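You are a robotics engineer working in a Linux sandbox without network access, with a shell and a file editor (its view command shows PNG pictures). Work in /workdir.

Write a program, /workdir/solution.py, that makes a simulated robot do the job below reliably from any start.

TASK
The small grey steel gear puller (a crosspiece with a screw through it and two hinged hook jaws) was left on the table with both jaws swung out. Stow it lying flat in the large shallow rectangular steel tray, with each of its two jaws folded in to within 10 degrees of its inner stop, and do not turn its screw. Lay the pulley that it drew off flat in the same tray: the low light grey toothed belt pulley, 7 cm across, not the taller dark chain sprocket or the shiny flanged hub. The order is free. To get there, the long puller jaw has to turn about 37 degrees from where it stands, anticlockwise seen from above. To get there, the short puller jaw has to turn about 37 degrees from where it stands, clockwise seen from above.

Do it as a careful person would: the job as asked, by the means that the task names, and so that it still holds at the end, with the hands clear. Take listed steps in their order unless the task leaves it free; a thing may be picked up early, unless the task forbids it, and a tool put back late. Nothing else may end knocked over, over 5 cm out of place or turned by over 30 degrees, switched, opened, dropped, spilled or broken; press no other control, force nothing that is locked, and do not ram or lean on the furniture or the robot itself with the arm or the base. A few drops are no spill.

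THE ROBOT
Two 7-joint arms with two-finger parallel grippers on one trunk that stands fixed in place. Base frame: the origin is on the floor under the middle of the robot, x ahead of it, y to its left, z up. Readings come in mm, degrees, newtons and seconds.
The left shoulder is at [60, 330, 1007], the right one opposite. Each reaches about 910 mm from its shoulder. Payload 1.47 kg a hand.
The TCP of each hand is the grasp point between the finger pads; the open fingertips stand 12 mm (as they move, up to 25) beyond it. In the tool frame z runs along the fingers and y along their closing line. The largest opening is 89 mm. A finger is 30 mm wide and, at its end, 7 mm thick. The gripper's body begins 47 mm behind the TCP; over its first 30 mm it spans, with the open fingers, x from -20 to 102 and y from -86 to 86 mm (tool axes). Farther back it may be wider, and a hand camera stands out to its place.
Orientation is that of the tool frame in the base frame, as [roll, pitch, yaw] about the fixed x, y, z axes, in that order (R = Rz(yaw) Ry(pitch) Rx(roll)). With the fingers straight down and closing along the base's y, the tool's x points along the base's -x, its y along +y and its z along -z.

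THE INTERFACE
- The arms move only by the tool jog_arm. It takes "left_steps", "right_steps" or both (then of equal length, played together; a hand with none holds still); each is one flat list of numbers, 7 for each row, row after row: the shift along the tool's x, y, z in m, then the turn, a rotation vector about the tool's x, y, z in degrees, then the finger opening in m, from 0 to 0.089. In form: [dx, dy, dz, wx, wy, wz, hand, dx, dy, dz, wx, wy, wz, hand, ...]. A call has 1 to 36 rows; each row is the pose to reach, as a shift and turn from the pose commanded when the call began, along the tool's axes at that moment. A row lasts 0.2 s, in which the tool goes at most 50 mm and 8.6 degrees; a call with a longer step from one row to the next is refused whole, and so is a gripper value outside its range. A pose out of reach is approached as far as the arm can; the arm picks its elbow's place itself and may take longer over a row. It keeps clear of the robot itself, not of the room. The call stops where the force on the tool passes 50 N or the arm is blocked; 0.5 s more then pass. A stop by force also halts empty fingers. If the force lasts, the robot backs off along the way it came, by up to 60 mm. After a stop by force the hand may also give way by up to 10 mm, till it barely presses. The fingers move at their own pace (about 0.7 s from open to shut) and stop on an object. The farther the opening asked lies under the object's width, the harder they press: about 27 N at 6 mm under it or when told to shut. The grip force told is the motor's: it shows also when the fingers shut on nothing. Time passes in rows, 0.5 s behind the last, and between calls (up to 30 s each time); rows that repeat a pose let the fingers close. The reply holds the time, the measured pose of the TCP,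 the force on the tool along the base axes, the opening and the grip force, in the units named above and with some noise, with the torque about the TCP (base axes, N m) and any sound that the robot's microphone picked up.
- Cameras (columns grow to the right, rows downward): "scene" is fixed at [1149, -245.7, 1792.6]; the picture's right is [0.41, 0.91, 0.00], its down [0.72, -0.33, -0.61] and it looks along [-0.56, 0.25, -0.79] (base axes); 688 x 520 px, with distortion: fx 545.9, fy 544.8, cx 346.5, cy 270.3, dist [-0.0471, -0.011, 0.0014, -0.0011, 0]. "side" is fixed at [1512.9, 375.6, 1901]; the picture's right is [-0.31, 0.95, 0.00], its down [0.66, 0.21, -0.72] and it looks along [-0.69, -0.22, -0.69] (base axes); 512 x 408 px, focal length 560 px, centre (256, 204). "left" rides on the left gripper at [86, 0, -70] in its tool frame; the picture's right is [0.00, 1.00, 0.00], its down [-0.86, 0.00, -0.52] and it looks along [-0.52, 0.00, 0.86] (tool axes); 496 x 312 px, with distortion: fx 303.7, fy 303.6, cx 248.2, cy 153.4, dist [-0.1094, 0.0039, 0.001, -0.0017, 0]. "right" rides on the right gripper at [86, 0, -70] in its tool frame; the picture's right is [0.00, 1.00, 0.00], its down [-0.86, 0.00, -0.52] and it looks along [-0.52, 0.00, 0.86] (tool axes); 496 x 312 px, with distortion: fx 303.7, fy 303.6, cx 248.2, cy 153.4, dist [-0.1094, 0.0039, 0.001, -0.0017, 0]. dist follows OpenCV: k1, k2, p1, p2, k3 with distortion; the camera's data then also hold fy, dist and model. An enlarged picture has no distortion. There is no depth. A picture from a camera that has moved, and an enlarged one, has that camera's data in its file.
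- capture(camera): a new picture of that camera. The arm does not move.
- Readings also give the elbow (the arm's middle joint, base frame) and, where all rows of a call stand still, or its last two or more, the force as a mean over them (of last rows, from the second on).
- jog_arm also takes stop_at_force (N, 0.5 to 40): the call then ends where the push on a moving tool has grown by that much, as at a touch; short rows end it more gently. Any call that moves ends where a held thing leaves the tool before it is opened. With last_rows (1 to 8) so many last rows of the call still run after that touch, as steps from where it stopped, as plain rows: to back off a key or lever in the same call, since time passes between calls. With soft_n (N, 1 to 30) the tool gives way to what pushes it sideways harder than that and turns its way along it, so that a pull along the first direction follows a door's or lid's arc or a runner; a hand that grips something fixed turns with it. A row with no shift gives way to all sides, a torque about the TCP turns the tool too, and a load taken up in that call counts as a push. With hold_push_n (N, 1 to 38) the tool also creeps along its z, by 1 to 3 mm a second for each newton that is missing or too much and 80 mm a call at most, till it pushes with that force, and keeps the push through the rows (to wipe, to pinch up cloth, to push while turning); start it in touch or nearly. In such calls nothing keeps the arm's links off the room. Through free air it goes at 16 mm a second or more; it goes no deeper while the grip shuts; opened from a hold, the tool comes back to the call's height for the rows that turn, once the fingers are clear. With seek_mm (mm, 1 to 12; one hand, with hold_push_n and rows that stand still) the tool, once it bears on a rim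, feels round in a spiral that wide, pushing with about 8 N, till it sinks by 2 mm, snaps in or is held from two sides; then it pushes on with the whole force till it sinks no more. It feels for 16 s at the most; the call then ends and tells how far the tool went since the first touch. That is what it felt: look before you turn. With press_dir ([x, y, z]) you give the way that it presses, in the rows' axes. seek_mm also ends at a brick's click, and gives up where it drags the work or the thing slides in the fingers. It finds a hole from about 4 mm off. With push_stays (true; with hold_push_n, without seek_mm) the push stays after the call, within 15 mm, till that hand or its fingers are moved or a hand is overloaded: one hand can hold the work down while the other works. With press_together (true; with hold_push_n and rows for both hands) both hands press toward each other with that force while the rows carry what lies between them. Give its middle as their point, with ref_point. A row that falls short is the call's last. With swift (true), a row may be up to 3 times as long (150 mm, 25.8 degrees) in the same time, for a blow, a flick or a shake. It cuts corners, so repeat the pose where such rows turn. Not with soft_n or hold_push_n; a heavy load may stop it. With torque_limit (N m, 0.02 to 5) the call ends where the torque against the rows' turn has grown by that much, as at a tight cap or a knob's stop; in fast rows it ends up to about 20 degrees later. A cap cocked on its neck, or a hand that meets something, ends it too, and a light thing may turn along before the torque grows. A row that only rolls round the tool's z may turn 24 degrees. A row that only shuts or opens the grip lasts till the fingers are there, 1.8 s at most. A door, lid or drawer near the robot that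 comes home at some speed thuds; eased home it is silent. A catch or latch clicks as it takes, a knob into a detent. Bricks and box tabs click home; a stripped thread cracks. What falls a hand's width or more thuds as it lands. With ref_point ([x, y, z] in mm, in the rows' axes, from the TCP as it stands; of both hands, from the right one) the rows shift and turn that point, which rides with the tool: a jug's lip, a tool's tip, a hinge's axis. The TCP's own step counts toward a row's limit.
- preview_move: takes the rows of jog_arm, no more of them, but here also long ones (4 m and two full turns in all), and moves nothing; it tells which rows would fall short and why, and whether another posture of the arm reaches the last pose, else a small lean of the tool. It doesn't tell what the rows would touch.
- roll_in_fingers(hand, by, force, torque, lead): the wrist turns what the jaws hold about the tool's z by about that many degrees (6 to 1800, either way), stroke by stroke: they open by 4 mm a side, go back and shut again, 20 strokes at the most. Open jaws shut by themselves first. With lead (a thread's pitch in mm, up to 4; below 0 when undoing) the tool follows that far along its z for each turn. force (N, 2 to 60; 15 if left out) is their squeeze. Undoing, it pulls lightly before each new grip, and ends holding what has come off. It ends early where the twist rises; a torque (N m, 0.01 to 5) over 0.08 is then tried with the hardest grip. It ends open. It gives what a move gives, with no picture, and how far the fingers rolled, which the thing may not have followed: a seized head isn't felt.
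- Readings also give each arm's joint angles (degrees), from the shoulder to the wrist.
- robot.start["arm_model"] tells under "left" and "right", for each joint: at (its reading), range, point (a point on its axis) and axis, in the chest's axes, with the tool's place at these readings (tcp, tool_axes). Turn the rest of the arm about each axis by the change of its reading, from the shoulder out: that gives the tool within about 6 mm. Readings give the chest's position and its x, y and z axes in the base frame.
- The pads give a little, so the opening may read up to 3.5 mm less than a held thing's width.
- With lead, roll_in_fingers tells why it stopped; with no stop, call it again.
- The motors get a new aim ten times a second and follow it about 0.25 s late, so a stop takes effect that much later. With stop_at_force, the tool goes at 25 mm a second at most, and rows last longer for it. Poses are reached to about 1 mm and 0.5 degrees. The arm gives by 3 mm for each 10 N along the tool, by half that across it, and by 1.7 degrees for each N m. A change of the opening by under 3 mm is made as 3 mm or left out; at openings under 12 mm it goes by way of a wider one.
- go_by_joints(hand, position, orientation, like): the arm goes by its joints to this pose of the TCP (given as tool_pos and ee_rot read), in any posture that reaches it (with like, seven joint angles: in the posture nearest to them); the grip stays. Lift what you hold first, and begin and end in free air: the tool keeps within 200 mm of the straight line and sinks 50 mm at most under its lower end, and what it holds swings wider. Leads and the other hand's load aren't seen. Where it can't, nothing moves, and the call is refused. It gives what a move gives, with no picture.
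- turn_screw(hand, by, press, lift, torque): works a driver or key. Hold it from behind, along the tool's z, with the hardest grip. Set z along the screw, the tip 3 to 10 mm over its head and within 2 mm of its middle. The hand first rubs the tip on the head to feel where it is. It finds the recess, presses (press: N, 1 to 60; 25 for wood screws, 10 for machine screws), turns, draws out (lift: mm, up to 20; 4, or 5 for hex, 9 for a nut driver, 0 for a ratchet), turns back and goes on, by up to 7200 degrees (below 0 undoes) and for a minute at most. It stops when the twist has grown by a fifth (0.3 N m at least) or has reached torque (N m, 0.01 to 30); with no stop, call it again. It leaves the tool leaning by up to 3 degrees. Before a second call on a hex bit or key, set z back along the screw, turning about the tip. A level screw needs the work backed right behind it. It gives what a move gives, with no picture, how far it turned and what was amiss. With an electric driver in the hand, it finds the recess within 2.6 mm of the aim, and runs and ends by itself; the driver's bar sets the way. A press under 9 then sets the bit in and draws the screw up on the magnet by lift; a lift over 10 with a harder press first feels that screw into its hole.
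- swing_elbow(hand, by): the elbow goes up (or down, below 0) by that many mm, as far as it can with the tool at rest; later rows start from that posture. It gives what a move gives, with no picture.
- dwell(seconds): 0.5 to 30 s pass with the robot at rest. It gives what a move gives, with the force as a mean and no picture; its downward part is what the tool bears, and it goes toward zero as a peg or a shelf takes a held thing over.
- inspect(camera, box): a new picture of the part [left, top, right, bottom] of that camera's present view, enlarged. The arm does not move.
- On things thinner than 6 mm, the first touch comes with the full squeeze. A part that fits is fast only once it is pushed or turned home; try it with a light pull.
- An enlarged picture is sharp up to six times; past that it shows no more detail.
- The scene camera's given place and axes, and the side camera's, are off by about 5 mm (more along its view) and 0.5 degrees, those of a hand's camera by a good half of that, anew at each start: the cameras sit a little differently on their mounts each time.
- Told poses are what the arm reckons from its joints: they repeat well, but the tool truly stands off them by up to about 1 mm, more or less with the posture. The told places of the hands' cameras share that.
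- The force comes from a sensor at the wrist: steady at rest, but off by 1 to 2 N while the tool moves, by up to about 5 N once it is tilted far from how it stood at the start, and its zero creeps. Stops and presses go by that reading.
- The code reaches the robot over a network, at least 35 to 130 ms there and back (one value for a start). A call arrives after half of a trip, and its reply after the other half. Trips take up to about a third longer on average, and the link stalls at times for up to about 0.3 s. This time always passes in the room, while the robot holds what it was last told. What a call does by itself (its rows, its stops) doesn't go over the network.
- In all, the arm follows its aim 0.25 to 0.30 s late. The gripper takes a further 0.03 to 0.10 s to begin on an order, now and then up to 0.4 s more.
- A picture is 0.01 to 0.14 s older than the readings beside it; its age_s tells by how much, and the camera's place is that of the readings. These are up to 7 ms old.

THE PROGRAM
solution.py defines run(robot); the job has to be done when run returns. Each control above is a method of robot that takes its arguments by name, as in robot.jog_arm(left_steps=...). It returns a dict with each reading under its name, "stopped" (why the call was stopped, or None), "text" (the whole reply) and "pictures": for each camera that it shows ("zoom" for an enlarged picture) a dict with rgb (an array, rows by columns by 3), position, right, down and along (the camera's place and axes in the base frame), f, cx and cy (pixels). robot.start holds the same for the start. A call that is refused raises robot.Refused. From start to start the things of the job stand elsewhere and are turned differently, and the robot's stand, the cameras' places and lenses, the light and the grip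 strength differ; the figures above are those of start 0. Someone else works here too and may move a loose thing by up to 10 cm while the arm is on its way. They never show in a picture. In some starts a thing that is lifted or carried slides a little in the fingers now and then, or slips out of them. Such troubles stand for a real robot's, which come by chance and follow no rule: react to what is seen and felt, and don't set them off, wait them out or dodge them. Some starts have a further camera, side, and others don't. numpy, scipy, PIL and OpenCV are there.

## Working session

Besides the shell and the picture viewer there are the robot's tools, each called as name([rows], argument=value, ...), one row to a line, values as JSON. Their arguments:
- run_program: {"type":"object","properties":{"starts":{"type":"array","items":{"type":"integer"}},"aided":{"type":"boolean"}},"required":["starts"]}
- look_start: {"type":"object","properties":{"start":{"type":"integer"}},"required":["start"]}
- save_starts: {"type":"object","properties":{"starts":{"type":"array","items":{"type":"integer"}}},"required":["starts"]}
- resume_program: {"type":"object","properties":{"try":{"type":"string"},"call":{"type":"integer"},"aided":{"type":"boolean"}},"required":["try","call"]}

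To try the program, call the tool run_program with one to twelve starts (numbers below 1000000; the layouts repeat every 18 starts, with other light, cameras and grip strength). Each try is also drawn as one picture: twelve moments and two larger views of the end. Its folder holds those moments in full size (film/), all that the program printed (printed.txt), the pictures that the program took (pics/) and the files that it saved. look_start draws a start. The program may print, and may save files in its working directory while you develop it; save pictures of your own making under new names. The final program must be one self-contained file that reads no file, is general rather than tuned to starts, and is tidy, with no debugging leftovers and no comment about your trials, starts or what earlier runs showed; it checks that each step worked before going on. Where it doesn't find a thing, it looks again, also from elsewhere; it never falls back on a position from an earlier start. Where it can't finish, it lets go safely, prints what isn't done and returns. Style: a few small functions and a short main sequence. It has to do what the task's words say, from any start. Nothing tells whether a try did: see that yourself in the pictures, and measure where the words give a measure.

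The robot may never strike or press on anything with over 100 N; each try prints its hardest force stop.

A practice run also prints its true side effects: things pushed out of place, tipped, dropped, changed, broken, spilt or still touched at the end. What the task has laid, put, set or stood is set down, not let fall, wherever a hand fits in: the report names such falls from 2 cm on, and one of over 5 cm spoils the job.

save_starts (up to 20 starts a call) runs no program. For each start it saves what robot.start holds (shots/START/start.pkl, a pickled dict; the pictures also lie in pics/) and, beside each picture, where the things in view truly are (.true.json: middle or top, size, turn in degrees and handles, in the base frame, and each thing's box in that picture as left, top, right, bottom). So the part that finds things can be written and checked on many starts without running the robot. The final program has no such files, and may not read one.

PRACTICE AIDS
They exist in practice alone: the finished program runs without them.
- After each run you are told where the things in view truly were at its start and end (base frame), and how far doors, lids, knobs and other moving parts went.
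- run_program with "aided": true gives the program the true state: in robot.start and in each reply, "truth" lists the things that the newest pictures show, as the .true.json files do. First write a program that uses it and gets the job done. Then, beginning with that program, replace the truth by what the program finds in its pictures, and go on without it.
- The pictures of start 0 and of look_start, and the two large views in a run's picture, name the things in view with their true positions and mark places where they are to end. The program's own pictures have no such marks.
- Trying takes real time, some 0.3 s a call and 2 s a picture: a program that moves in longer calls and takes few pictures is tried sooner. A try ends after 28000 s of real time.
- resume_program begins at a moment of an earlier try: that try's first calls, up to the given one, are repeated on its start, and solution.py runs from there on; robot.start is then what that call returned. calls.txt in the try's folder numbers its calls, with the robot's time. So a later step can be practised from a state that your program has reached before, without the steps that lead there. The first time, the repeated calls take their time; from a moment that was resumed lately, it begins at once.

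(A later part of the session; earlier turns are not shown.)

```bash
cd /workdir; cat > tab.py <<'E'
import json,pickle,sys,glob
for s in sorted(int(p.split('/')[1]) for p in glob.glob('shots/*')):
    d=pickle.load(open(f'shots/{s}/start.pkl','rb'))
    T={}
    for f in glob.glob(f'shots/{s}/pics/*.true.json'):
        for t in json.load(open(f))['things']: T[t['name']]=t
    print('==',s,list(d['pictures']),d['left_tool_pos'],d['right_tool_pos'],d['chest position'],d['pictures']['scene']['position'],d['pictures']['scene']['f'],d['pictures']['scene']['rgb'].shape,d['pictures']['left']['f'])
    for n,t in T.items():
        if s<3 or 'pull' in n or 'tray' in n:
            print('   ',n,{k:v for k,v in t.items() if k not in('name','box','moves')})
E
python3 tab.py
```

```text
== 0 ['scene', 'right', 'left', 'side'] [386.4, 255.7, 1105.8] [376.8, -106.6, 1136.1] [-0.0, 0.0, 1007.1] [1149.  -245.7 1792.6] 545.9 (520, 688, 3) 303.7
    two-jaw gear puller {'centre': [667.0, 116.0, 871.0], 'size': [36.0, 74.0, 22.0], 'yaw': -56.0, 'tilt': 0, 'foot_top_z': [860.0, 881.0]}
    drip tray {'top': [604.0, -337.0, 864.0], 'size': [206.0, 286.0], 'yaw': 122.0}
    long puller jaw {'centre': [655.0, 69.0, 868.0], 'axis': [0.0, 0.0, -1.0], 'pivot': [646.0, 90.0, 868.0], 'now': 35.0, 'shut_open': [-4.0, 45.0]}
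    short puller jaw {'centre': [711.0, 103.0, 868.0], 'axis': [0.0, 0.0, 1.0], 'pivot': [698.0, 123.0, 868.0], 'now': 35.0, 'shut_open': [-4.0, 45.0]}
    toothed timing pulley {'centre': [708.0, 446.0, 873.0], 'size': [71.0, 71.0, 26.0], 'yaw': -104.0, 'tilt': 0, 'foot_top_z': [860.0, 886.0]}
    pitted thin-wall tube {'centre': [542.0, 304.0, 925.0], 'size': [46.0, 46.0, 131.0], 'yaw': 0.0, 'tilt': 0, 'foot_top_z': [860.0, 991.0]}
    black step pulley {'centre': [528.0, 224.0, 888.0], 'size': [106.0, 106.0, 57.0], 'yaw': 0.0, 'tilt': 0, 'foot_top_z': [860.0, 917.0]}
    split coupling cover {'centre': [524.0, -40.0, 892.0], 'size': [102.0, 102.0, 64.0], 'yaw': 0.0, 'tilt': 0, 'foot_top_z': [860.0, 924.0]}
    wide steel tube {'centre': [630.0, 310.0, 924.0], 'size': [51.0, 51.0, 127.0], 'yaw': 0.0, 'tilt': 0, 'foot_top_z': [860.0, 987.0]}
    flanged chain sprocket {'centre': [631.0, 223.0, 887.0], 'size': [87.0, 87.0, 54.0], 'yaw': 0.0, 'tilt': 0, 'foot_top_z': [860.0, 914.0]}
    puller forcing screw {'centre': [639.0, 157.0, 868.0], 'handles': [[626.0, 175.0, 868.0]], 'axis': [0.56, -0.83, 0.0], 'pivot': [673.0, 106.0, 868.0], 'now': 1440.0, 'shut_open': [0.0, 6912.0]}
    seamed steel pipe {'centre': [712.0, 303.0, 925.0], 'size': [37.0, 37.0, 130.0], 'yaw': 0.0, 'tilt': 0, 'foot_top_z': [860.0, 990.0]}
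    dark v-belt sheave {'centre': [648.0, -46.0, 872.0], 'size': [87.0, 87.0, 24.0], 'yaw': 0.0, 'tilt': 0, 'foot_top_z': [860.0, 884.0]}
    polished stepped shaft {'centre': [673.0, 22.0, 873.0], 'size': [344.0, 27.0, 27.0], 'yaw': 0.0, 'tilt': 6, 'foot_top_z': [859.0, 888.0]}
    stainless drip tray {'centre': [604.0, -337.0, 870.0], 'size': [220.0, 300.0, 20.0], 'yaw': 122.0, 'tilt': 0, 'foot_top_z': [860.0, 880.0]}
    narrow rusty pipe {'centre': [788.0, 305.0, 925.0], 'size': [31.0, 31.0, 131.0], 'yaw': 0.0, 'tilt': 0, 'foot_top_z': [860.0, 991.0]}
== 1 ['scene', 'right', 'left', 'side'] [357.9, 158.9, 1165.1] [353.3, -169.2, 1170.0] [-0.1, -0.2, 1007.1] [1263.4  120.9 1666.5] 610.3 (520, 688, 3) 303.7
    two-jaw gear puller {'centre': [681.0, 61.0, 871.0], 'size': [36.0, 74.0, 22.0], 'yaw': -65.0, 'tilt': 0, 'foot_top_z': [860.0, 881.0]}
    drip tray {'top': [653.0, -355.0, 864.0], 'size': [206.0, 286.0], 'yaw': -45.0}
    long puller jaw {'centre': [662.0, 17.0, 868.0], 'axis': [0.0, 0.0, -1.0], 'pivot': [656.0, 38.0, 868.0], 'now': 35.0, 'shut_open': [-4.0, 45.0]}
    short puller jaw {'centre': [723.0, 40.0, 868.0], 'axis': [0.0, 0.0, 1.0], 'pivot': [714.0, 63.0, 868.0], 'now': 35.0, 'shut_open': [-4.0, 45.0]}
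    toothed timing pulley {'centre': [645.0, 355.0, 873.0], 'size': [71.0, 71.0, 26.0], 'yaw': 160.0, 'tilt': 0, 'foot_top_z': [860.0, 886.0]}
    pitted thin-wall tube {'centre': [542.0, 254.0, 925.0], 'size': [46.0, 46.0, 131.0], 'yaw': 0.0, 'tilt': 0, 'foot_top_z': [860.0, 991.0]}
    black step pulley {'centre': [528.0, 174.0, 888.0], 'size': [106.0, 106.0, 57.0], 'yaw': 0.0, 'tilt': 0, 'foot_top_z': [860.0, 917.0]}
    split coupling cover {'centre': [524.0, -90.0, 892.0], 'size': [102.0, 102.0, 64.0], 'yaw': 0.0, 'tilt': 0, 'foot_top_z': [860.0, 924.0]}
    wide steel tube {'centre': [630.0, 260.0, 924.0], 'size': [51.0, 51.0, 127.0], 'yaw': 0.0, 'tilt': 0, 'foot_top_z': [860.0, 987.0]}
    flanged chain sprocket {'centre': [631.0, 173.0, 887.0], 'size': [87.0, 87.0, 54.0], 'yaw': 0.0, 'tilt': 0, 'foot_top_z': [860.0, 914.0]}
    dark v-belt sheave {'centre': [648.0, -96.0, 872.0], 'size': [87.0, 87.0, 24.0], 'yaw': 0.0, 'tilt': 0, 'foot_top_z': [860.0, 884.0]}
    puller forcing screw {'centre': [661.0, 105.0, 868.0], 'handles': [[651.0, 126.0, 868.0]], 'axis': [0.42, -0.91, 0.0], 'pivot': [686.0, 50.0, 868.0], 'now': 1440.0, 'shut_open': [0.0, 6912.0]}
    seamed steel pipe {'centre': [712.0, 253.0, 925.0], 'size': [37.0, 37.0, 130.0], 'yaw': 0.0, 'tilt': 0, 'foot_top_z': [860.0, 990.0]}
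== 2 ['scene', 'right', 'left', 'side'] [341.6, 191.4, 1121.8] [371.5, -122.8, 1148.8] [0.0, -0.1, 1007.2] [1040.8  597.5 1671.1] 493.1 (520, 688, 3) 303.7
    two-jaw gear puller {'centre': [667.0, 116.0, 871.0], 'size': [36.0, 74.0, 22.0], 'yaw': -56.0, 'tilt': 0, 'foot_top_z': [860.0, 881.0]}
    drip tray {'top': [650.0, -323.0, 864.0], 'size': [206.0, 286.0], 'yaw': 109.0}
    long puller jaw {'centre': [655.0, 69.0, 868.0], 'axis': [0.0, 0.0, -1.0], 'pivot': [646.0, 90.0, 868.0], 'now': 35.0, 'shut_open': [-4.0, 45.0]}
    short puller jaw {'centre': [711.0, 103.0, 868.0], 'axis': [0.0, 0.0, 1.0], 'pivot': [698.0, 123.0, 868.0], 'now': 35.0, 'shut_open': [-4.0, 45.0]}
    toothed timing pulley {'centre': [800.0, 427.0, 873.0], 'size': [71.0, 71.0, 26.0], 'yaw': 87.0, 'tilt': 0, 'foot_top_z': [860.0, 886.0]}
    pitted thin-wall tube {'centre': [542.0, 304.0, 925.0], 'size': [46.0, 46.0, 131.0], 'yaw': 0.0, 'tilt': 0, 'foot_top_z': [860.0, 991.0]}
    black step pulley {'centre': [528.0, 224.0, 888.0], 'size': [106.0, 106.0, 57.0], 'yaw': 0.0, 'tilt': 0, 'foot_top_z': [860.0, 917.0]}
    split coupling cover {'centre': [524.0, -40.0, 892.0], 'size': [102.0, 102.0, 64.0], 'yaw': 0.0, 'tilt': 0, 'foot_top_z': [860.0, 924.0]}
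    wide steel tube {'centre': [630.0, 310.0, 924.0], 'size': [51.0, 51.0, 127.0], 'yaw': 0.0, 'tilt': 0, 'foot_top_z': [860.0, 987.0]}
    flanged chain sprocket {'centre': [631.0, 223.0, 887.0], 'size': [87.0, 87.0, 54.0], 'yaw': 0.0, 'tilt': 0, 'foot_top_z': [860.0, 914.0]}
    puller forcing screw {'centre': [639.0, 157.0, 868.0], 'handles': [[626.0, 175.0, 868.0]], 'axis': [0.56, -0.83, 0.0], 'pivot': [673.0, 106.0, 868.0], 'now': 1440.0, 'shut_open': [0.0, 6912.0]}
    dark v-belt sheave {'centre': [648.0, -46.0, 872.0], 'size': [87.0, 87.0, 24.0], 'yaw': 0.0, 'tilt': 0, 'foot_top_z': [860.0, 884.0]}
    seamed steel pipe {'centre': [712.0, 303.0, 925.0], 'size': [37.0, 37.0, 130.0], 'yaw': 0.0, 'tilt': 0, 'foot_top_z': [860.0, 990.0]}
    polished stepped shaft {'centre': [673.0, 22.0, 873.0], 'size': [344.0, 27.0, 27.0], 'yaw': 0.0, 'tilt': 6, 'foot_top_z': [859.0, 888.0]}
    stainless drip tray {'centre': [650.0, -323.0, 870.0], 'size': [220.0, 300.0, 20.0], 'yaw': 109.0, 'tilt': 0, 'foot_top_z': [860.0, 880.0]}
== 3 ['scene', 'right', 'left', 'side'] [376.1, 270.2, 1092.9] [372.3, -120.9, 1087.1] [-0.0, -0.0, 1007.0] [1042.7  561.1 1572. ] 686.4 (520, 688, 3) 303.7
    two-jaw gear puller {'centre': [595.0, 110.0, 871.0], 'size': [36.0, 74.0, 22.0], 'yaw': -58.0, 'tilt': 0, 'foot_top_z': [860.0, 881.0]}
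    drip tray {'top': [585.0, -291.0, 864.0], 'size': [206.0, 286.0], 'yaw': -64.0}
    long puller jaw {'centre': [581.0, 64.0, 868.0], 'axis': [0.0, 0.0, -1.0], 'pivot': [573.0, 85.0, 868.0], 'now': 34.8, 'shut_open': [-4.0, 45.0]}
    short puller jaw {'centre': [639.0, 95.0, 868.0], 'axis': [0.0, 0.0, 1.0], 'pivot': [627.0, 116.0, 868.0], 'now': 35.0, 'shut_open': [-4.0, 45.0]}
    toothed timing pulley {'centre': [577.0, 395.0, 873.0], 'size': [71.0, 71.0, 26.0], 'yaw': -172.0, 'tilt': 0, 'foot_top_z': [860.0, 886.0]}
    black step pulley {'centre': [528.0, 224.0, 888.0], 'size': [106.0, 106.0, 57.0], 'yaw': 0.0, 'tilt': 0, 'foot_top_z': [860.0, 917.0]}
    puller forcing screw {'centre': [569.0, 152.0, 868.0], 'handles': [[557.0, 171.0, 868.0]], 'axis': [0.53, -0.85, 0.0], 'pivot': [601.0, 100.0, 868.0], 'now': 1440.0, 'shut_open': [0.0, 6912.0]}
    stainless drip tray {'centre': [585.0, -291.0, 870.0], 'size': [220.0, 300.0, 20.0], 'yaw': -64.0, 'tilt': 0, 'foot_top_z': [860.0, 880.0]}
== 4 ['scene', 'right', 'left', 'side'] [357.1, 161.4, 1120.6] [383.2, -82.3, 1115.0] [0.1, -0.0, 1007.0] [1299.5  390.5 1499.7] 653.7 (520, 688, 3) 303.7
    two-jaw gear puller {'centre': [667.0, 116.0, 871.0], 'size': [36.0, 74.0, 22.0], 'yaw': -56.0, 'tilt': 0, 'foot_top_z': [860.0, 881.0]}
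    drip tray {'top': [674.0, -273.0, 864.0], 'size': [206.0, 286.0], 'yaw': 92.0}
    long puller jaw {'centre': [655.0, 69.0, 868.0], 'axis': [0.0, 0.0, -1.0], 'pivot': [646.0, 90.0, 868.0], 'now': 35.0, 'shut_open': [-4.0, 45.0]}
    short puller jaw {'centre': [711.0, 103.0, 868.0], 'axis': [0.0, 0.0, 1.0], 'pivot': [698.0, 123.0, 868.0], 'now': 35.0, 'shut_open': [-4.0, 45.0]}
    toothed timing pulley {'centre': [758.0, 392.0, 873.0], 'size': [71.0, 71.0, 26.0], 'yaw': -66.0, 'tilt': 0, 'foot_top_z': [860.0, 886.0]}
    black step pulley {'centre': [528.0, 224.0, 888.0], 'size': [106.0, 106.0, 57.0], 'yaw': 0.0, 'tilt': 0, 'foot_top_z': [860.0, 917.0]}
    puller forcing screw {'centre': [639.0, 157.0, 868.0], 'handles': [[626.0, 175.0, 868.0]], 'axis': [0.56, -0.83, 0.0], 'pivot': [673.0, 106.0, 868.0], 'now': 1440.0, 'shut_open': [0.0, 6912.0]}
    stainless drip tray {'centre': [674.0, -273.0, 870.0], 'size': [220.0, 300.0, 20.0], 'yaw': 92.0, 'tilt': 0, 'foot_top_z': [860.0, 880.0]}
== 5 ['scene', 'right', 'left', 'side'] [337.2, 199.6, 1116.6] [365.8, -139.2, 1084.4] [0.1, 0.1, 1007.0] [1325.1 -154.  1489.1] 686.4 (520, 688, 3) 303.7
    two-jaw gear puller {'centre': [620.0, 108.0, 871.0], 'size': [36.0, 74.0, 22.0], 'yaw': -29.0, 'tilt': 0, 'foot_top_z': [860.0, 881.0]}
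    drip tray {'top': [527.0, -321.0, 864.0], 'size': [206.0, 286.0], 'yaw': -172.0}
    long puller jaw {'centre': [631.0, 61.0, 868.0], 'axis': [0.0, 0.0, -1.0], 'pivot': [613.0, 75.0, 868.0], 'now': 35.0, 'shut_open': [-4.0, 45.0]}
    short puller jaw {'centre': [666.0, 117.0, 868.0], 'axis': [0.0, 0.0, 1.0], 'pivot': [645.0, 129.0, 868.0], 'now': 35.0, 'shut_open': [-4.0, 45.0]}
    toothed timing pulley {'centre': [782.0, 122.0, 873.0], 'size': [71.0, 71.0, 26.0], 'yaw': 124.0, 'tilt': 0, 'foot_top_z': [860.0, 886.0]}
    black step pulley {'centre': [528.0, 224.0, 888.0], 'size': [106.0, 106.0, 57.0], 'yaw': 0.0, 'tilt': 0, 'foot_top_z': [860.0, 917.0]}
    stainless drip tray {'centre': [527.0, -321.0, 870.0], 'size': [220.0, 300.0, 20.0], 'yaw': -172.0, 'tilt': 0, 'foot_top_z': [860.0, 880.0]}
    puller forcing screw {'centre': [577.0, 131.0, 868.0], 'handles': [[557.0, 142.0, 868.0]], 'axis': [0.88, -0.48, 0.0], 'pivot': [630.0, 102.0, 868.0], 'now': 1440.0, 'shut_open': [0.0, 6912.0]}
== 6 ['scene', 'right', 'left', 'side'] [340.9, 192.2, 1158.3] [384.5, -73.0, 1159.2] [0.1, 0.2, 1007.0] [ 743.   681.9 1687.4] 506.1 (520, 688, 3) 303.7
    two-jaw gear puller {'centre': [667.0, 166.0, 871.0], 'size': [36.0, 74.0, 22.0], 'yaw': -56.0, 'tilt': 0, 'foot_top_z': [860.0, 881.0]}
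    drip tray {'top': [593.0, -292.0, 864.0], 'size': [206.0, 286.0], 'yaw': -86.0}
    long puller jaw {'centre': [655.0, 119.0, 868.0], 'axis': [0.0, 0.0, -1.0], 'pivot': [646.0, 140.0, 868.0], 'now': 35.0, 'shut_open': [-4.0, 45.0]}
    short puller jaw {'centre': [711.0, 153.0, 868.0], 'axis': [0.0, 0.0, 1.0], 'pivot': [698.0, 173.0, 868.0], 'now': 35.0, 'shut_open': [-4.0, 45.0]}
    toothed timing pulley {'centre': [642.0, 451.0, 873.0], 'size': [71.0, 71.0, 26.0], 'yaw': -27.0, 'tilt': 0, 'foot_top_z': [860.0, 886.0]}
    black step pulley {'centre': [528.0, 274.0, 888.0], 'size': [106.0, 106.0, 57.0], 'yaw': 0.0, 'tilt': 0, 'foot_top_z': [860.0, 917.0]}
    puller forcing screw {'centre': [639.0, 207.0, 868.0], 'handles': [[626.0, 225.0, 868.0]], 'axis': [0.56, -0.83, 0.0], 'pivot': [673.0, 156.0, 868.0], 'now': 1440.0, 'shut_open': [0.0, 6912.0]}
    stainless drip tray {'centre': [593.0, -292.0, 870.0], 'size': [220.0, 300.0, 20.0], 'yaw': -86.0, 'tilt': 0, 'foot_top_z': [860.0, 880.0]}
== 7 ['scene', 'right', 'left', 'side'] [415.7, 449.2, 1104.3] [462.0, 24.6, 1089.2] [-0.0, 0.1, 1007.0] [ 752.2 -199.7 1701.5] 527.6 (520, 688, 3) 303.7
    two-jaw gear puller {'centre': [452.0, 537.0, 871.0], 'size': [36.0, 74.0, 22.0], 'yaw': 18.0, 'tilt': 0, 'foot_top_z': [860.0, 881.0]}
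    drip tray {'top': [801.0, 279.0, 864.0], 'size': [206.0, 286.0], 'yaw': 53.0}
    long puller jaw {'centre': [493.0, 512.0, 868.0], 'axis': [0.0, 0.0, -1.0], 'pivot': [471.0, 509.0, 868.0], 'now': 35.0, 'shut_open': [-4.0, 45.0]}
    short puller jaw {'centre': [476.0, 576.0, 868.0], 'axis': [0.0, 0.0, 1.0], 'pivot': [453.0, 569.0, 868.0], 'now': 35.0, 'shut_open': [-4.0, 45.0]}
    toothed timing pulley {'centre': [371.0, 441.0, 873.0], 'size': [71.0, 71.0, 26.0], 'yaw': -31.0, 'tilt': 0, 'foot_top_z': [860.0, 886.0]}
    puller forcing screw {'centre': [405.0, 521.0, 868.0], 'handles': [[383.0, 514.0, 868.0]], 'axis': [0.95, 0.31, 0.0], 'pivot': [463.0, 540.0, 868.0], 'now': 1440.0, 'shut_open': [0.0, 6912.0]}
    black step pulley {'centre': [285.0, 532.0, 888.0], 'size': [106.0, 106.0, 57.0], 'yaw': 45.0, 'tilt': 0, 'foot_top_z': [860.0, 917.0]}
== 8 ['scene', 'right', 'left', 'side'] [356.4, 162.0, 1111.2] [376.3, -106.3, 1155.7] [0.2, 0.1, 1007.0] [1242.  -315.7 1450.7] 655.0 (520, 688, 3) 303.7
    two-jaw gear puller {'centre': [667.0, 116.0, 871.0], 'size': [36.0, 74.0, 22.0], 'yaw': -56.0, 'tilt': 0, 'foot_top_z': [860.0, 881.0]}
    drip tray {'top': [590.0, -285.0, 864.0], 'size': [206.0, 286.0], 'yaw': -90.0}
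    long puller jaw {'centre': [655.0, 69.0, 868.0], 'axis': [0.0, 0.0, -1.0], 'pivot': [646.0, 90.0, 868.0], 'now': 35.0, 'shut_open': [-4.0, 45.0]}
    short puller jaw {'centre': [711.0, 103.0, 868.0], 'axis': [0.0, 0.0, 1.0], 'pivot': [698.0, 123.0, 868.0], 'now': 35.0, 'shut_open': [-4.0, 45.0]}
    toothed timing pulley {'centre': [713.0, 228.0, 873.0], 'size': [71.0, 71.0, 26.0], 'yaw': 0.0, 'tilt': 0, 'foot_top_z': [860.0, 886.0]}
    black step pulley {'centre': [528.0, 224.0, 888.0], 'size': [106.0, 106.0, 57.0], 'yaw': 0.0, 'tilt': 0, 'foot_top_z': [860.0, 917.0]}
    puller forcing screw {'centre': [639.0, 157.0, 868.0], 'handles': [[626.0, 175.0, 868.0]], 'axis': [0.56, -0.83, 0.0], 'pivot': [673.0, 106.0, 868.0], 'now': 1440.0, 'shut_open': [0.0, 6912.0]}
    stainless drip tray {'centre': [590.0, -285.0, 870.0], 'size': [220.0, 300.0, 20.0], 'yaw': -90.0, 'tilt': 0, 'foot_top_z': [860.0, 880.0]}
== 9 ['scene', 'right', 'left', 'side'] [395.1, 241.2, 1065.2] [458.1, -72.1, 1150.7] [-0.1, -0.1, 1007.0] [1117.9  353.3 1796.3] 658.2 (520, 688, 3) 303.7
    two-jaw gear puller {'centre': [667.0, 166.0, 871.0], 'size': [36.0, 74.0, 22.0], 'yaw': -56.0, 'tilt': 0, 'foot_top_z': [860.0, 881.0]}
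    drip tray {'top': [656.0, -269.0, 864.0], 'size': [206.0, 286.0], 'yaw': 41.0}
    long puller jaw {'centre': [655.0, 119.0, 868.0], 'axis': [0.0, 0.0, -1.0], 'pivot': [646.0, 140.0, 868.0], 'now': 35.0, 'shut_open': [-4.0, 45.0]}
    short puller jaw {'centre': [711.0, 153.0, 868.0], 'axis': [0.0, 0.0, 1.0], 'pivot': [698.0, 173.0, 868.0], 'now': 35.0, 'shut_open': [-4.0, 45.0]}
    toothed timing pulley {'centre': [706.0, 482.0, 873.0], 'size': [71.0, 71.0, 26.0], 'yaw': 53.0, 'tilt': 0, 'foot_top_z': [860.0, 886.0]}
    black step pulley {'centre': [528.0, 274.0, 888.0], 'size': [106.0, 106.0, 57.0], 'yaw': 0.0, 'tilt': 0, 'foot_top_z': [860.0, 917.0]}
    puller forcing screw {'centre': [639.0, 207.0, 868.0], 'handles': [[626.0, 225.0, 868.0]], 'axis': [0.56, -0.83, 0.0], 'pivot': [673.0, 156.0, 868.0], 'now': 1440.0, 'shut_open': [0.0, 6912.0]}
    stainless drip tray {'centre': [656.0, -269.0, 870.0], 'size': [220.0, 300.0, 20.0], 'yaw': 41.0, 'tilt': 0, 'foot_top_z': [860.0, 880.0]}
== 10 ['scene', 'right', 'left', 'side'] [335.0, 202.6, 1124.3] [383.7, -79.4, 1073.1] [-0.1, -0.1, 1006.9] [1084.1 -121.5 1704.4] 587.1 (520, 688, 3) 303.7
    two-jaw gear puller {'centre': [667.0, 166.0, 871.0], 'size': [36.0, 74.0, 22.0], 'yaw': -56.0, 'tilt': 0, 'foot_top_z': [860.0, 881.0]}
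    drip tray {'top': [717.0, -272.0, 864.0], 'size': [206.0, 286.0], 'yaw': 172.0}
    long puller jaw {'centre': [655.0, 119.0, 868.0], 'axis': [0.0, 0.0, -1.0], 'pivot': [646.0, 140.0, 868.0], 'now': 35.0, 'shut_open': [-4.0, 45.0]}
    short puller jaw {'centre': [711.0, 153.0, 868.0], 'axis': [0.0, 0.0, 1.0], 'pivot': [698.0, 173.0, 868.0], 'now': 35.0, 'shut_open': [-4.0, 45.0]}
    toothed timing pulley {'centre': [554.0, 163.0, 873.0], 'size': [71.0, 71.0, 26.0], 'yaw': 159.0, 'tilt': 0, 'foot_top_z': [860.0, 886.0]}
    black step pulley {'centre': [528.0, 274.0, 888.0], 'size': [106.0, 106.0, 57.0], 'yaw': 0.0, 'tilt': 0, 'foot_top_z': [860.0, 917.0]}
    puller forcing screw {'centre': [639.0, 207.0, 868.0], 'handles': [[626.0, 225.0, 868.0]], 'axis': [0.56, -0.83, 0.0], 'pivot': [673.0, 156.0, 868.0], 'now': 1440.0, 'shut_open': [0.0, 6912.0]}
    stainless drip tray {'centre': [717.0, -272.0, 870.0], 'size': [220.0, 300.0, 20.0], 'yaw': 172.0, 'tilt': 0, 'foot_top_z': [860.0, 880.0]}
== 11 ['scene', 'right', 'left', 'side'] [350.1, 174.7, 1124.1] [385.3, -73.4, 1069.4] [0.2, -0.1, 1007.1] [1344.   -44.6 1441.1] 670.0 (520, 688, 3) 303.7
    two-jaw gear puller {'centre': [717.0, 166.0, 871.0], 'size': [36.0, 74.0, 22.0], 'yaw': -56.0, 'tilt': 0, 'foot_top_z': [860.0, 881.0]}
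    drip tray {'top': [726.0, -245.0, 864.0], 'size': [206.0, 286.0], 'yaw': 23.0}
    long puller jaw {'centre': [705.0, 119.0, 868.0], 'axis': [0.0, 0.0, -1.0], 'pivot': [696.0, 140.0, 868.0], 'now': 35.0, 'shut_open': [-4.0, 45.0]}
    short puller jaw {'centre': [761.0, 153.0, 868.0], 'axis': [0.0, 0.0, 1.0], 'pivot': [748.0, 173.0, 868.0], 'now': 35.0, 'shut_open': [-4.0, 45.0]}
    toothed timing pulley {'centre': [613.0, 159.0, 873.0], 'size': [71.0, 71.0, 26.0], 'yaw': 138.0, 'tilt': 0, 'foot_top_z': [860.0, 886.0]}
    black step pulley {'centre': [578.0, 274.0, 888.0], 'size': [106.0, 106.0, 57.0], 'yaw': 0.0, 'tilt': 0, 'foot_top_z': [860.0, 917.0]}
    puller forcing screw {'centre': [689.0, 207.0, 868.0], 'handles': [[676.0, 225.0, 868.0]], 'axis': [0.56, -0.83, 0.0], 'pivot': [723.0, 156.0, 868.0], 'now': 1440.0, 'shut_open': [0.0, 6912.0]}
    stainless drip tray {'centre': [726.0, -245.0, 870.0], 'size': [220.0, 300.0, 20.0], 'yaw': 23.0, 'tilt': 0, 'foot_top_z': [860.0, 880.0]}
== 12 ['scene', 'right', 'left', 'side'] [371.2, 125.2, 1165.7] [418.4, -197.6, 1088.5] [0.1, 0.1, 1007.0] [1163.1  196.2 1601.9] 665.7 (520, 688, 3) 303.7
    two-jaw gear puller {'centre': [667.0, 66.0, 871.0], 'size': [36.0, 74.0, 22.0], 'yaw': -56.0, 'tilt': 0, 'foot_top_z': [860.0, 881.0]}
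    drip tray {'top': [778.0, -400.0, 864.0], 'size': [206.0, 286.0], 'yaw': -2.0}
    long puller jaw {'centre': [655.0, 19.0, 868.0], 'axis': [0.0, 0.0, -1.0], 'pivot': [646.0, 40.0, 868.0], 'now': 35.0, 'shut_open': [-4.0, 45.0]}
    short puller jaw {'centre': [711.0, 53.0, 868.0], 'axis': [0.0, 0.0, 1.0], 'pivot': [698.0, 73.0, 868.0], 'now': 35.0, 'shut_open': [-4.0, 45.0]}
    toothed timing pulley {'centre': [713.0, 178.0, 873.0], 'size': [71.0, 71.0, 26.0], 'yaw': 0.0, 'tilt': 0, 'foot_top_z': [860.0, 886.0]}
    black step pulley {'centre': [528.0, 174.0, 888.0], 'size': [106.0, 106.0, 57.0], 'yaw': 0.0, 'tilt': 0, 'foot_top_z': [860.0, 917.0]}
    puller forcing screw {'centre': [639.0, 107.0, 868.0], 'handles': [[626.0, 125.0, 868.0]], 'axis': [0.56, -0.83, 0.0], 'pivot': [673.0, 56.0, 868.0], 'now': 1440.0, 'shut_open': [0.0, 6912.0]}
== 13 ['scene', 'right', 'left', 'side'] [409.0, 216.5, 1092.2] [373.7, -117.0, 1171.6] [-0.2, -0.1, 1006.9] [ 945.  -586.1 1610.3] 686.4 (520, 688, 3) 303.7
    two-jaw gear puller {'centre': [582.0, 115.0, 871.0], 'size': [36.0, 74.0, 22.0], 'yaw': -84.0, 'tilt': 1, 'foot_top_z': [860.0, 882.0]}
    drip tray {'top': [574.0, -320.0, 864.0], 'size': [206.0, 286.0], 'yaw': -57.0}
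    long puller jaw {'centre': [550.0, 79.0, 868.0], 'axis': [0.0, 0.02, -1.0], 'pivot': [551.0, 101.0, 868.0], 'now': 35.0, 'shut_open': [-4.0, 45.0]}
    short puller jaw {'centre': [615.0, 82.0, 868.0], 'axis': [0.0, -0.02, 1.0], 'pivot': [614.0, 106.0, 868.0], 'now': 35.0, 'shut_open': [-4.0, 45.0]}
    toothed timing pulley {'centre': [690.0, 116.0, 873.0], 'size': [71.0, 71.0, 26.0], 'yaw': -90.0, 'tilt': 0, 'foot_top_z': [860.0, 886.0]}
    black step pulley {'centre': [528.0, 224.0, 888.0], 'size': [106.0, 106.0, 57.0], 'yaw': 0.0, 'tilt': 0, 'foot_top_z': [860.0, 917.0]}
    puller forcing screw {'centre': [577.0, 163.0, 870.0], 'handles': [[574.0, 186.0, 870.0]], 'axis': [0.11, -0.99, -0.02], 'pivot': [583.0, 103.0, 869.0], 'now': 1440.0, 'shut_open': [0.0, 6912.0]}
    stainless drip tray {'centre': [574.0, -320.0, 870.0], 'size': [220.0, 300.0, 20.0], 'yaw': -57.0, 'tilt': 0, 'foot_top_z': [860.0, 880.0]}
== 14 ['scene', 'right', 'left', 'side'] [348.0, 178.7, 1099.6] [378.9, -99.5, 1091.5] [0.1, -0.0, 1007.1] [ 842.5  517.1 1629.1] 581.1 (520, 688, 3) 303.7
    two-jaw gear puller {'centre': [686.0, 169.0, 871.0], 'size': [36.0, 74.0, 22.0], 'yaw': -85.0, 'tilt': 0, 'foot_top_z': [860.0, 881.0]}
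    drip tray {'top': [607.0, -273.0, 864.0], 'size': [206.0, 286.0], 'yaw': -101.0}
    long puller jaw {'centre': [653.0, 134.0, 868.0], 'axis': [0.0, 0.0, -1.0], 'pivot': [655.0, 156.0, 868.0], 'now': 35.0, 'shut_open': [-4.0, 45.0]}
    short puller jaw {'centre': [719.0, 135.0, 868.0], 'axis': [0.0, 0.0, 1.0], 'pivot': [718.0, 160.0, 868.0], 'now': 35.0, 'shut_open': [-4.0, 45.0]}
    toothed timing pulley {'centre': [713.0, 278.0, 873.0], 'size': [71.0, 71.0, 26.0], 'yaw': 0.0, 'tilt': 0, 'foot_top_z': [860.0, 886.0]}
    black step pulley {'centre': [528.0, 274.0, 888.0], 'size': [106.0, 106.0, 57.0], 'yaw': 0.0, 'tilt': 0, 'foot_top_z': [860.0, 917.0]}
    stainless drip tray {'centre': [607.0, -273.0, 870.0], 'size': [220.0, 300.0, 20.0], 'yaw': -101.0, 'tilt': 0, 'foot_top_z': [860.0, 880.0]}
    puller forcing screw {'centre': [682.0, 217.0, 868.0], 'handles': [[679.0, 240.0, 868.0]], 'axis': [0.09, -1.0, 0.0], 'pivot': [687.0, 157.0, 868.0], 'now': 1440.0, 'shut_open': [0.0, 6912.0]}
== 15 ['scene', 'right', 'left', 'side'] [410.9, 366.5, 1154.6] [391.3, -20.3, 1141.6] [-0.0, -0.1, 1007.3] [1034.5  353.5 1572.6] 584.9 (520, 688, 3) 303.7
    two-jaw gear puller {'centre': [479.0, 193.0, 871.0], 'size': [36.0, 74.0, 22.0], 'yaw': -19.0, 'tilt': 0, 'foot_top_z': [860.0, 881.0]}
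    drip tray {'top': [552.0, -223.0, 864.0], 'size': [206.0, 286.0], 'yaw': 88.0}
    long puller jaw {'centre': [497.0, 149.0, 868.0], 'axis': [0.0, 0.0, -1.0], 'pivot': [478.0, 159.0, 868.0], 'now': 33.1, 'shut_open': [-4.0, 45.0]}
    short puller jaw {'centre': [523.0, 209.0, 868.0], 'axis': [0.0, 0.0, 1.0], 'pivot': [500.0, 218.0, 868.0], 'now': 35.0, 'shut_open': [-4.0, 45.0]}
    toothed timing pulley {'centre': [705.0, 205.0, 873.0], 'size': [71.0, 71.0, 26.0], 'yaw': 35.0, 'tilt': 0, 'foot_top_z': [860.0, 886.0]}
    black step pulley {'centre': [528.0, 324.0, 888.0], 'size': [106.0, 106.0, 57.0], 'yaw': 0.0, 'tilt': 0, 'foot_top_z': [860.0, 917.0]}
    puller forcing screw {'centre': [432.0, 209.0, 868.0], 'handles': [[411.0, 216.0, 868.0]], 'axis': [0.95, -0.33, 0.0], 'pivot': [490.0, 189.0, 868.0], 'now': 1440.0, 'shut_open': [0.0, 6912.0]}
    stainless drip tray {'centre': [552.0, -223.0, 870.0], 'size': [220.0, 300.0, 20.0], 'yaw': 88.0, 'tilt': 0, 'foot_top_z': [860.0, 880.0]}
== 16 ['scene', 'right', 'left', 'side'] [335.6, 201.4, 1161.6] [374.7, -113.3, 1089.6] [-0.1, 0.2, 1007.1] [1186.7 -460.7 1504.6] 637.7 (520, 688, 3) 303.7
    two-jaw gear puller {'centre': [717.0, 168.0, 871.0], 'size': [36.0, 74.0, 22.0], 'yaw': -40.0, 'tilt': 0, 'foot_top_z': [860.0, 881.0]}
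    drip tray {'top': [560.0, -269.0, 864.0], 'size': [206.0, 286.0], 'yaw': -78.0}
    long puller jaw {'centre': [718.0, 119.0, 868.0], 'axis': [0.0, 0.0, -1.0], 'pivot': [704.0, 137.0, 868.0], 'now': 35.0, 'shut_open': [-4.0, 45.0]}
    short puller jaw {'centre': [764.0, 167.0, 868.0], 'axis': [0.0, 0.0, 1.0], 'pivot': [746.0, 183.0, 868.0], 'now': 35.0, 'shut_open': [-4.0, 45.0]}
    toothed timing pulley {'centre': [583.0, 460.0, 873.0], 'size': [71.0, 71.0, 26.0], 'yaw': -160.0, 'tilt': 0, 'foot_top_z': [860.0, 886.0]}
    stainless drip tray {'centre': [560.0, -269.0, 870.0], 'size': [220.0, 300.0, 20.0], 'yaw': -78.0, 'tilt': 0, 'foot_top_z': [860.0, 880.0]}
    black step pulley {'centre': [528.0, 274.0, 888.0], 'size': [106.0, 106.0, 57.0], 'yaw': 0.0, 'tilt': 0, 'foot_top_z': [860.0, 917.0]}
== 17 ['scene', 'right', 'left', 'side'] [397.5, 236.4, 1067.0] [374.2, -117.4, 1067.5] [-0.0, -0.0, 1007.0] [1086.5 -688.1 1571.9] 599.0 (520, 688, 3) 303.7
    two-jaw gear puller {'centre': [765.0, 122.0, 871.0], 'size': [36.0, 74.0, 22.0], 'yaw': -92.0, 'tilt': 0, 'foot_top_z': [860.0, 881.0]}
    drip tray {'top': [556.0, -348.0, 864.0], 'size': [206.0, 286.0], 'yaw': -79.0}
    long puller jaw {'centre': [727.0, 91.0, 868.0], 'axis': [0.0, 0.0, -1.0], 'pivot': [732.0, 112.0, 868.0], 'now': 35.0, 'shut_open': [-4.0, 45.0]}
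    short puller jaw {'centre': [793.0, 85.0, 868.0], 'axis': [0.0, 0.0, 1.0], 'pivot': [795.0, 109.0, 868.0], 'now': 35.0, 'shut_open': [-4.0, 45.0]}
    toothed timing pulley {'centre': [816.0, 399.0, 873.0], 'size': [71.0, 71.0, 26.0], 'yaw': -155.0, 'tilt': 0, 'foot_top_z': [860.0, 886.0]}
    black step pulley {'centre': [528.0, 224.0, 888.0], 'size': [106.0, 106.0, 57.0], 'yaw': 0.0, 'tilt': 0, 'foot_top_z': [860.0, 917.0]}
    stainless drip tray {'centre': [556.0, -348.0, 870.0], 'size': [220.0, 300.0, 20.0], 'yaw': -79.0, 'tilt': 0, 'foot_top_z': [860.0, 880.0]}
    puller forcing screw {'centre': [766.0, 171.0, 868.0], 'handles': [[766.0, 193.0, 868.0]], 'axis': [-0.03, -1.0, 0.0], 'pivot': [764.0, 110.0, 868.0], 'now': 1440.0, 'shut_open': [0.0, 6912.0]}
```

```bash
cd /workdir; mkdir -p v; python3 -c "
import cv2,numpy as np
for k in range(3):
    ims=[cv2.imread(f'shots/{s}/pics/000_scene.png') for s in range(6*k,6*k+6)]
    ims=[cv2.resize(i,(688,520)) for i in ims]
    cv2.imwrite(f'v/m{k}.png',np.vstack([np.hstack(ims[:3]),np.hstack(ims[3:])]))
"
```

```text
(no output)
```

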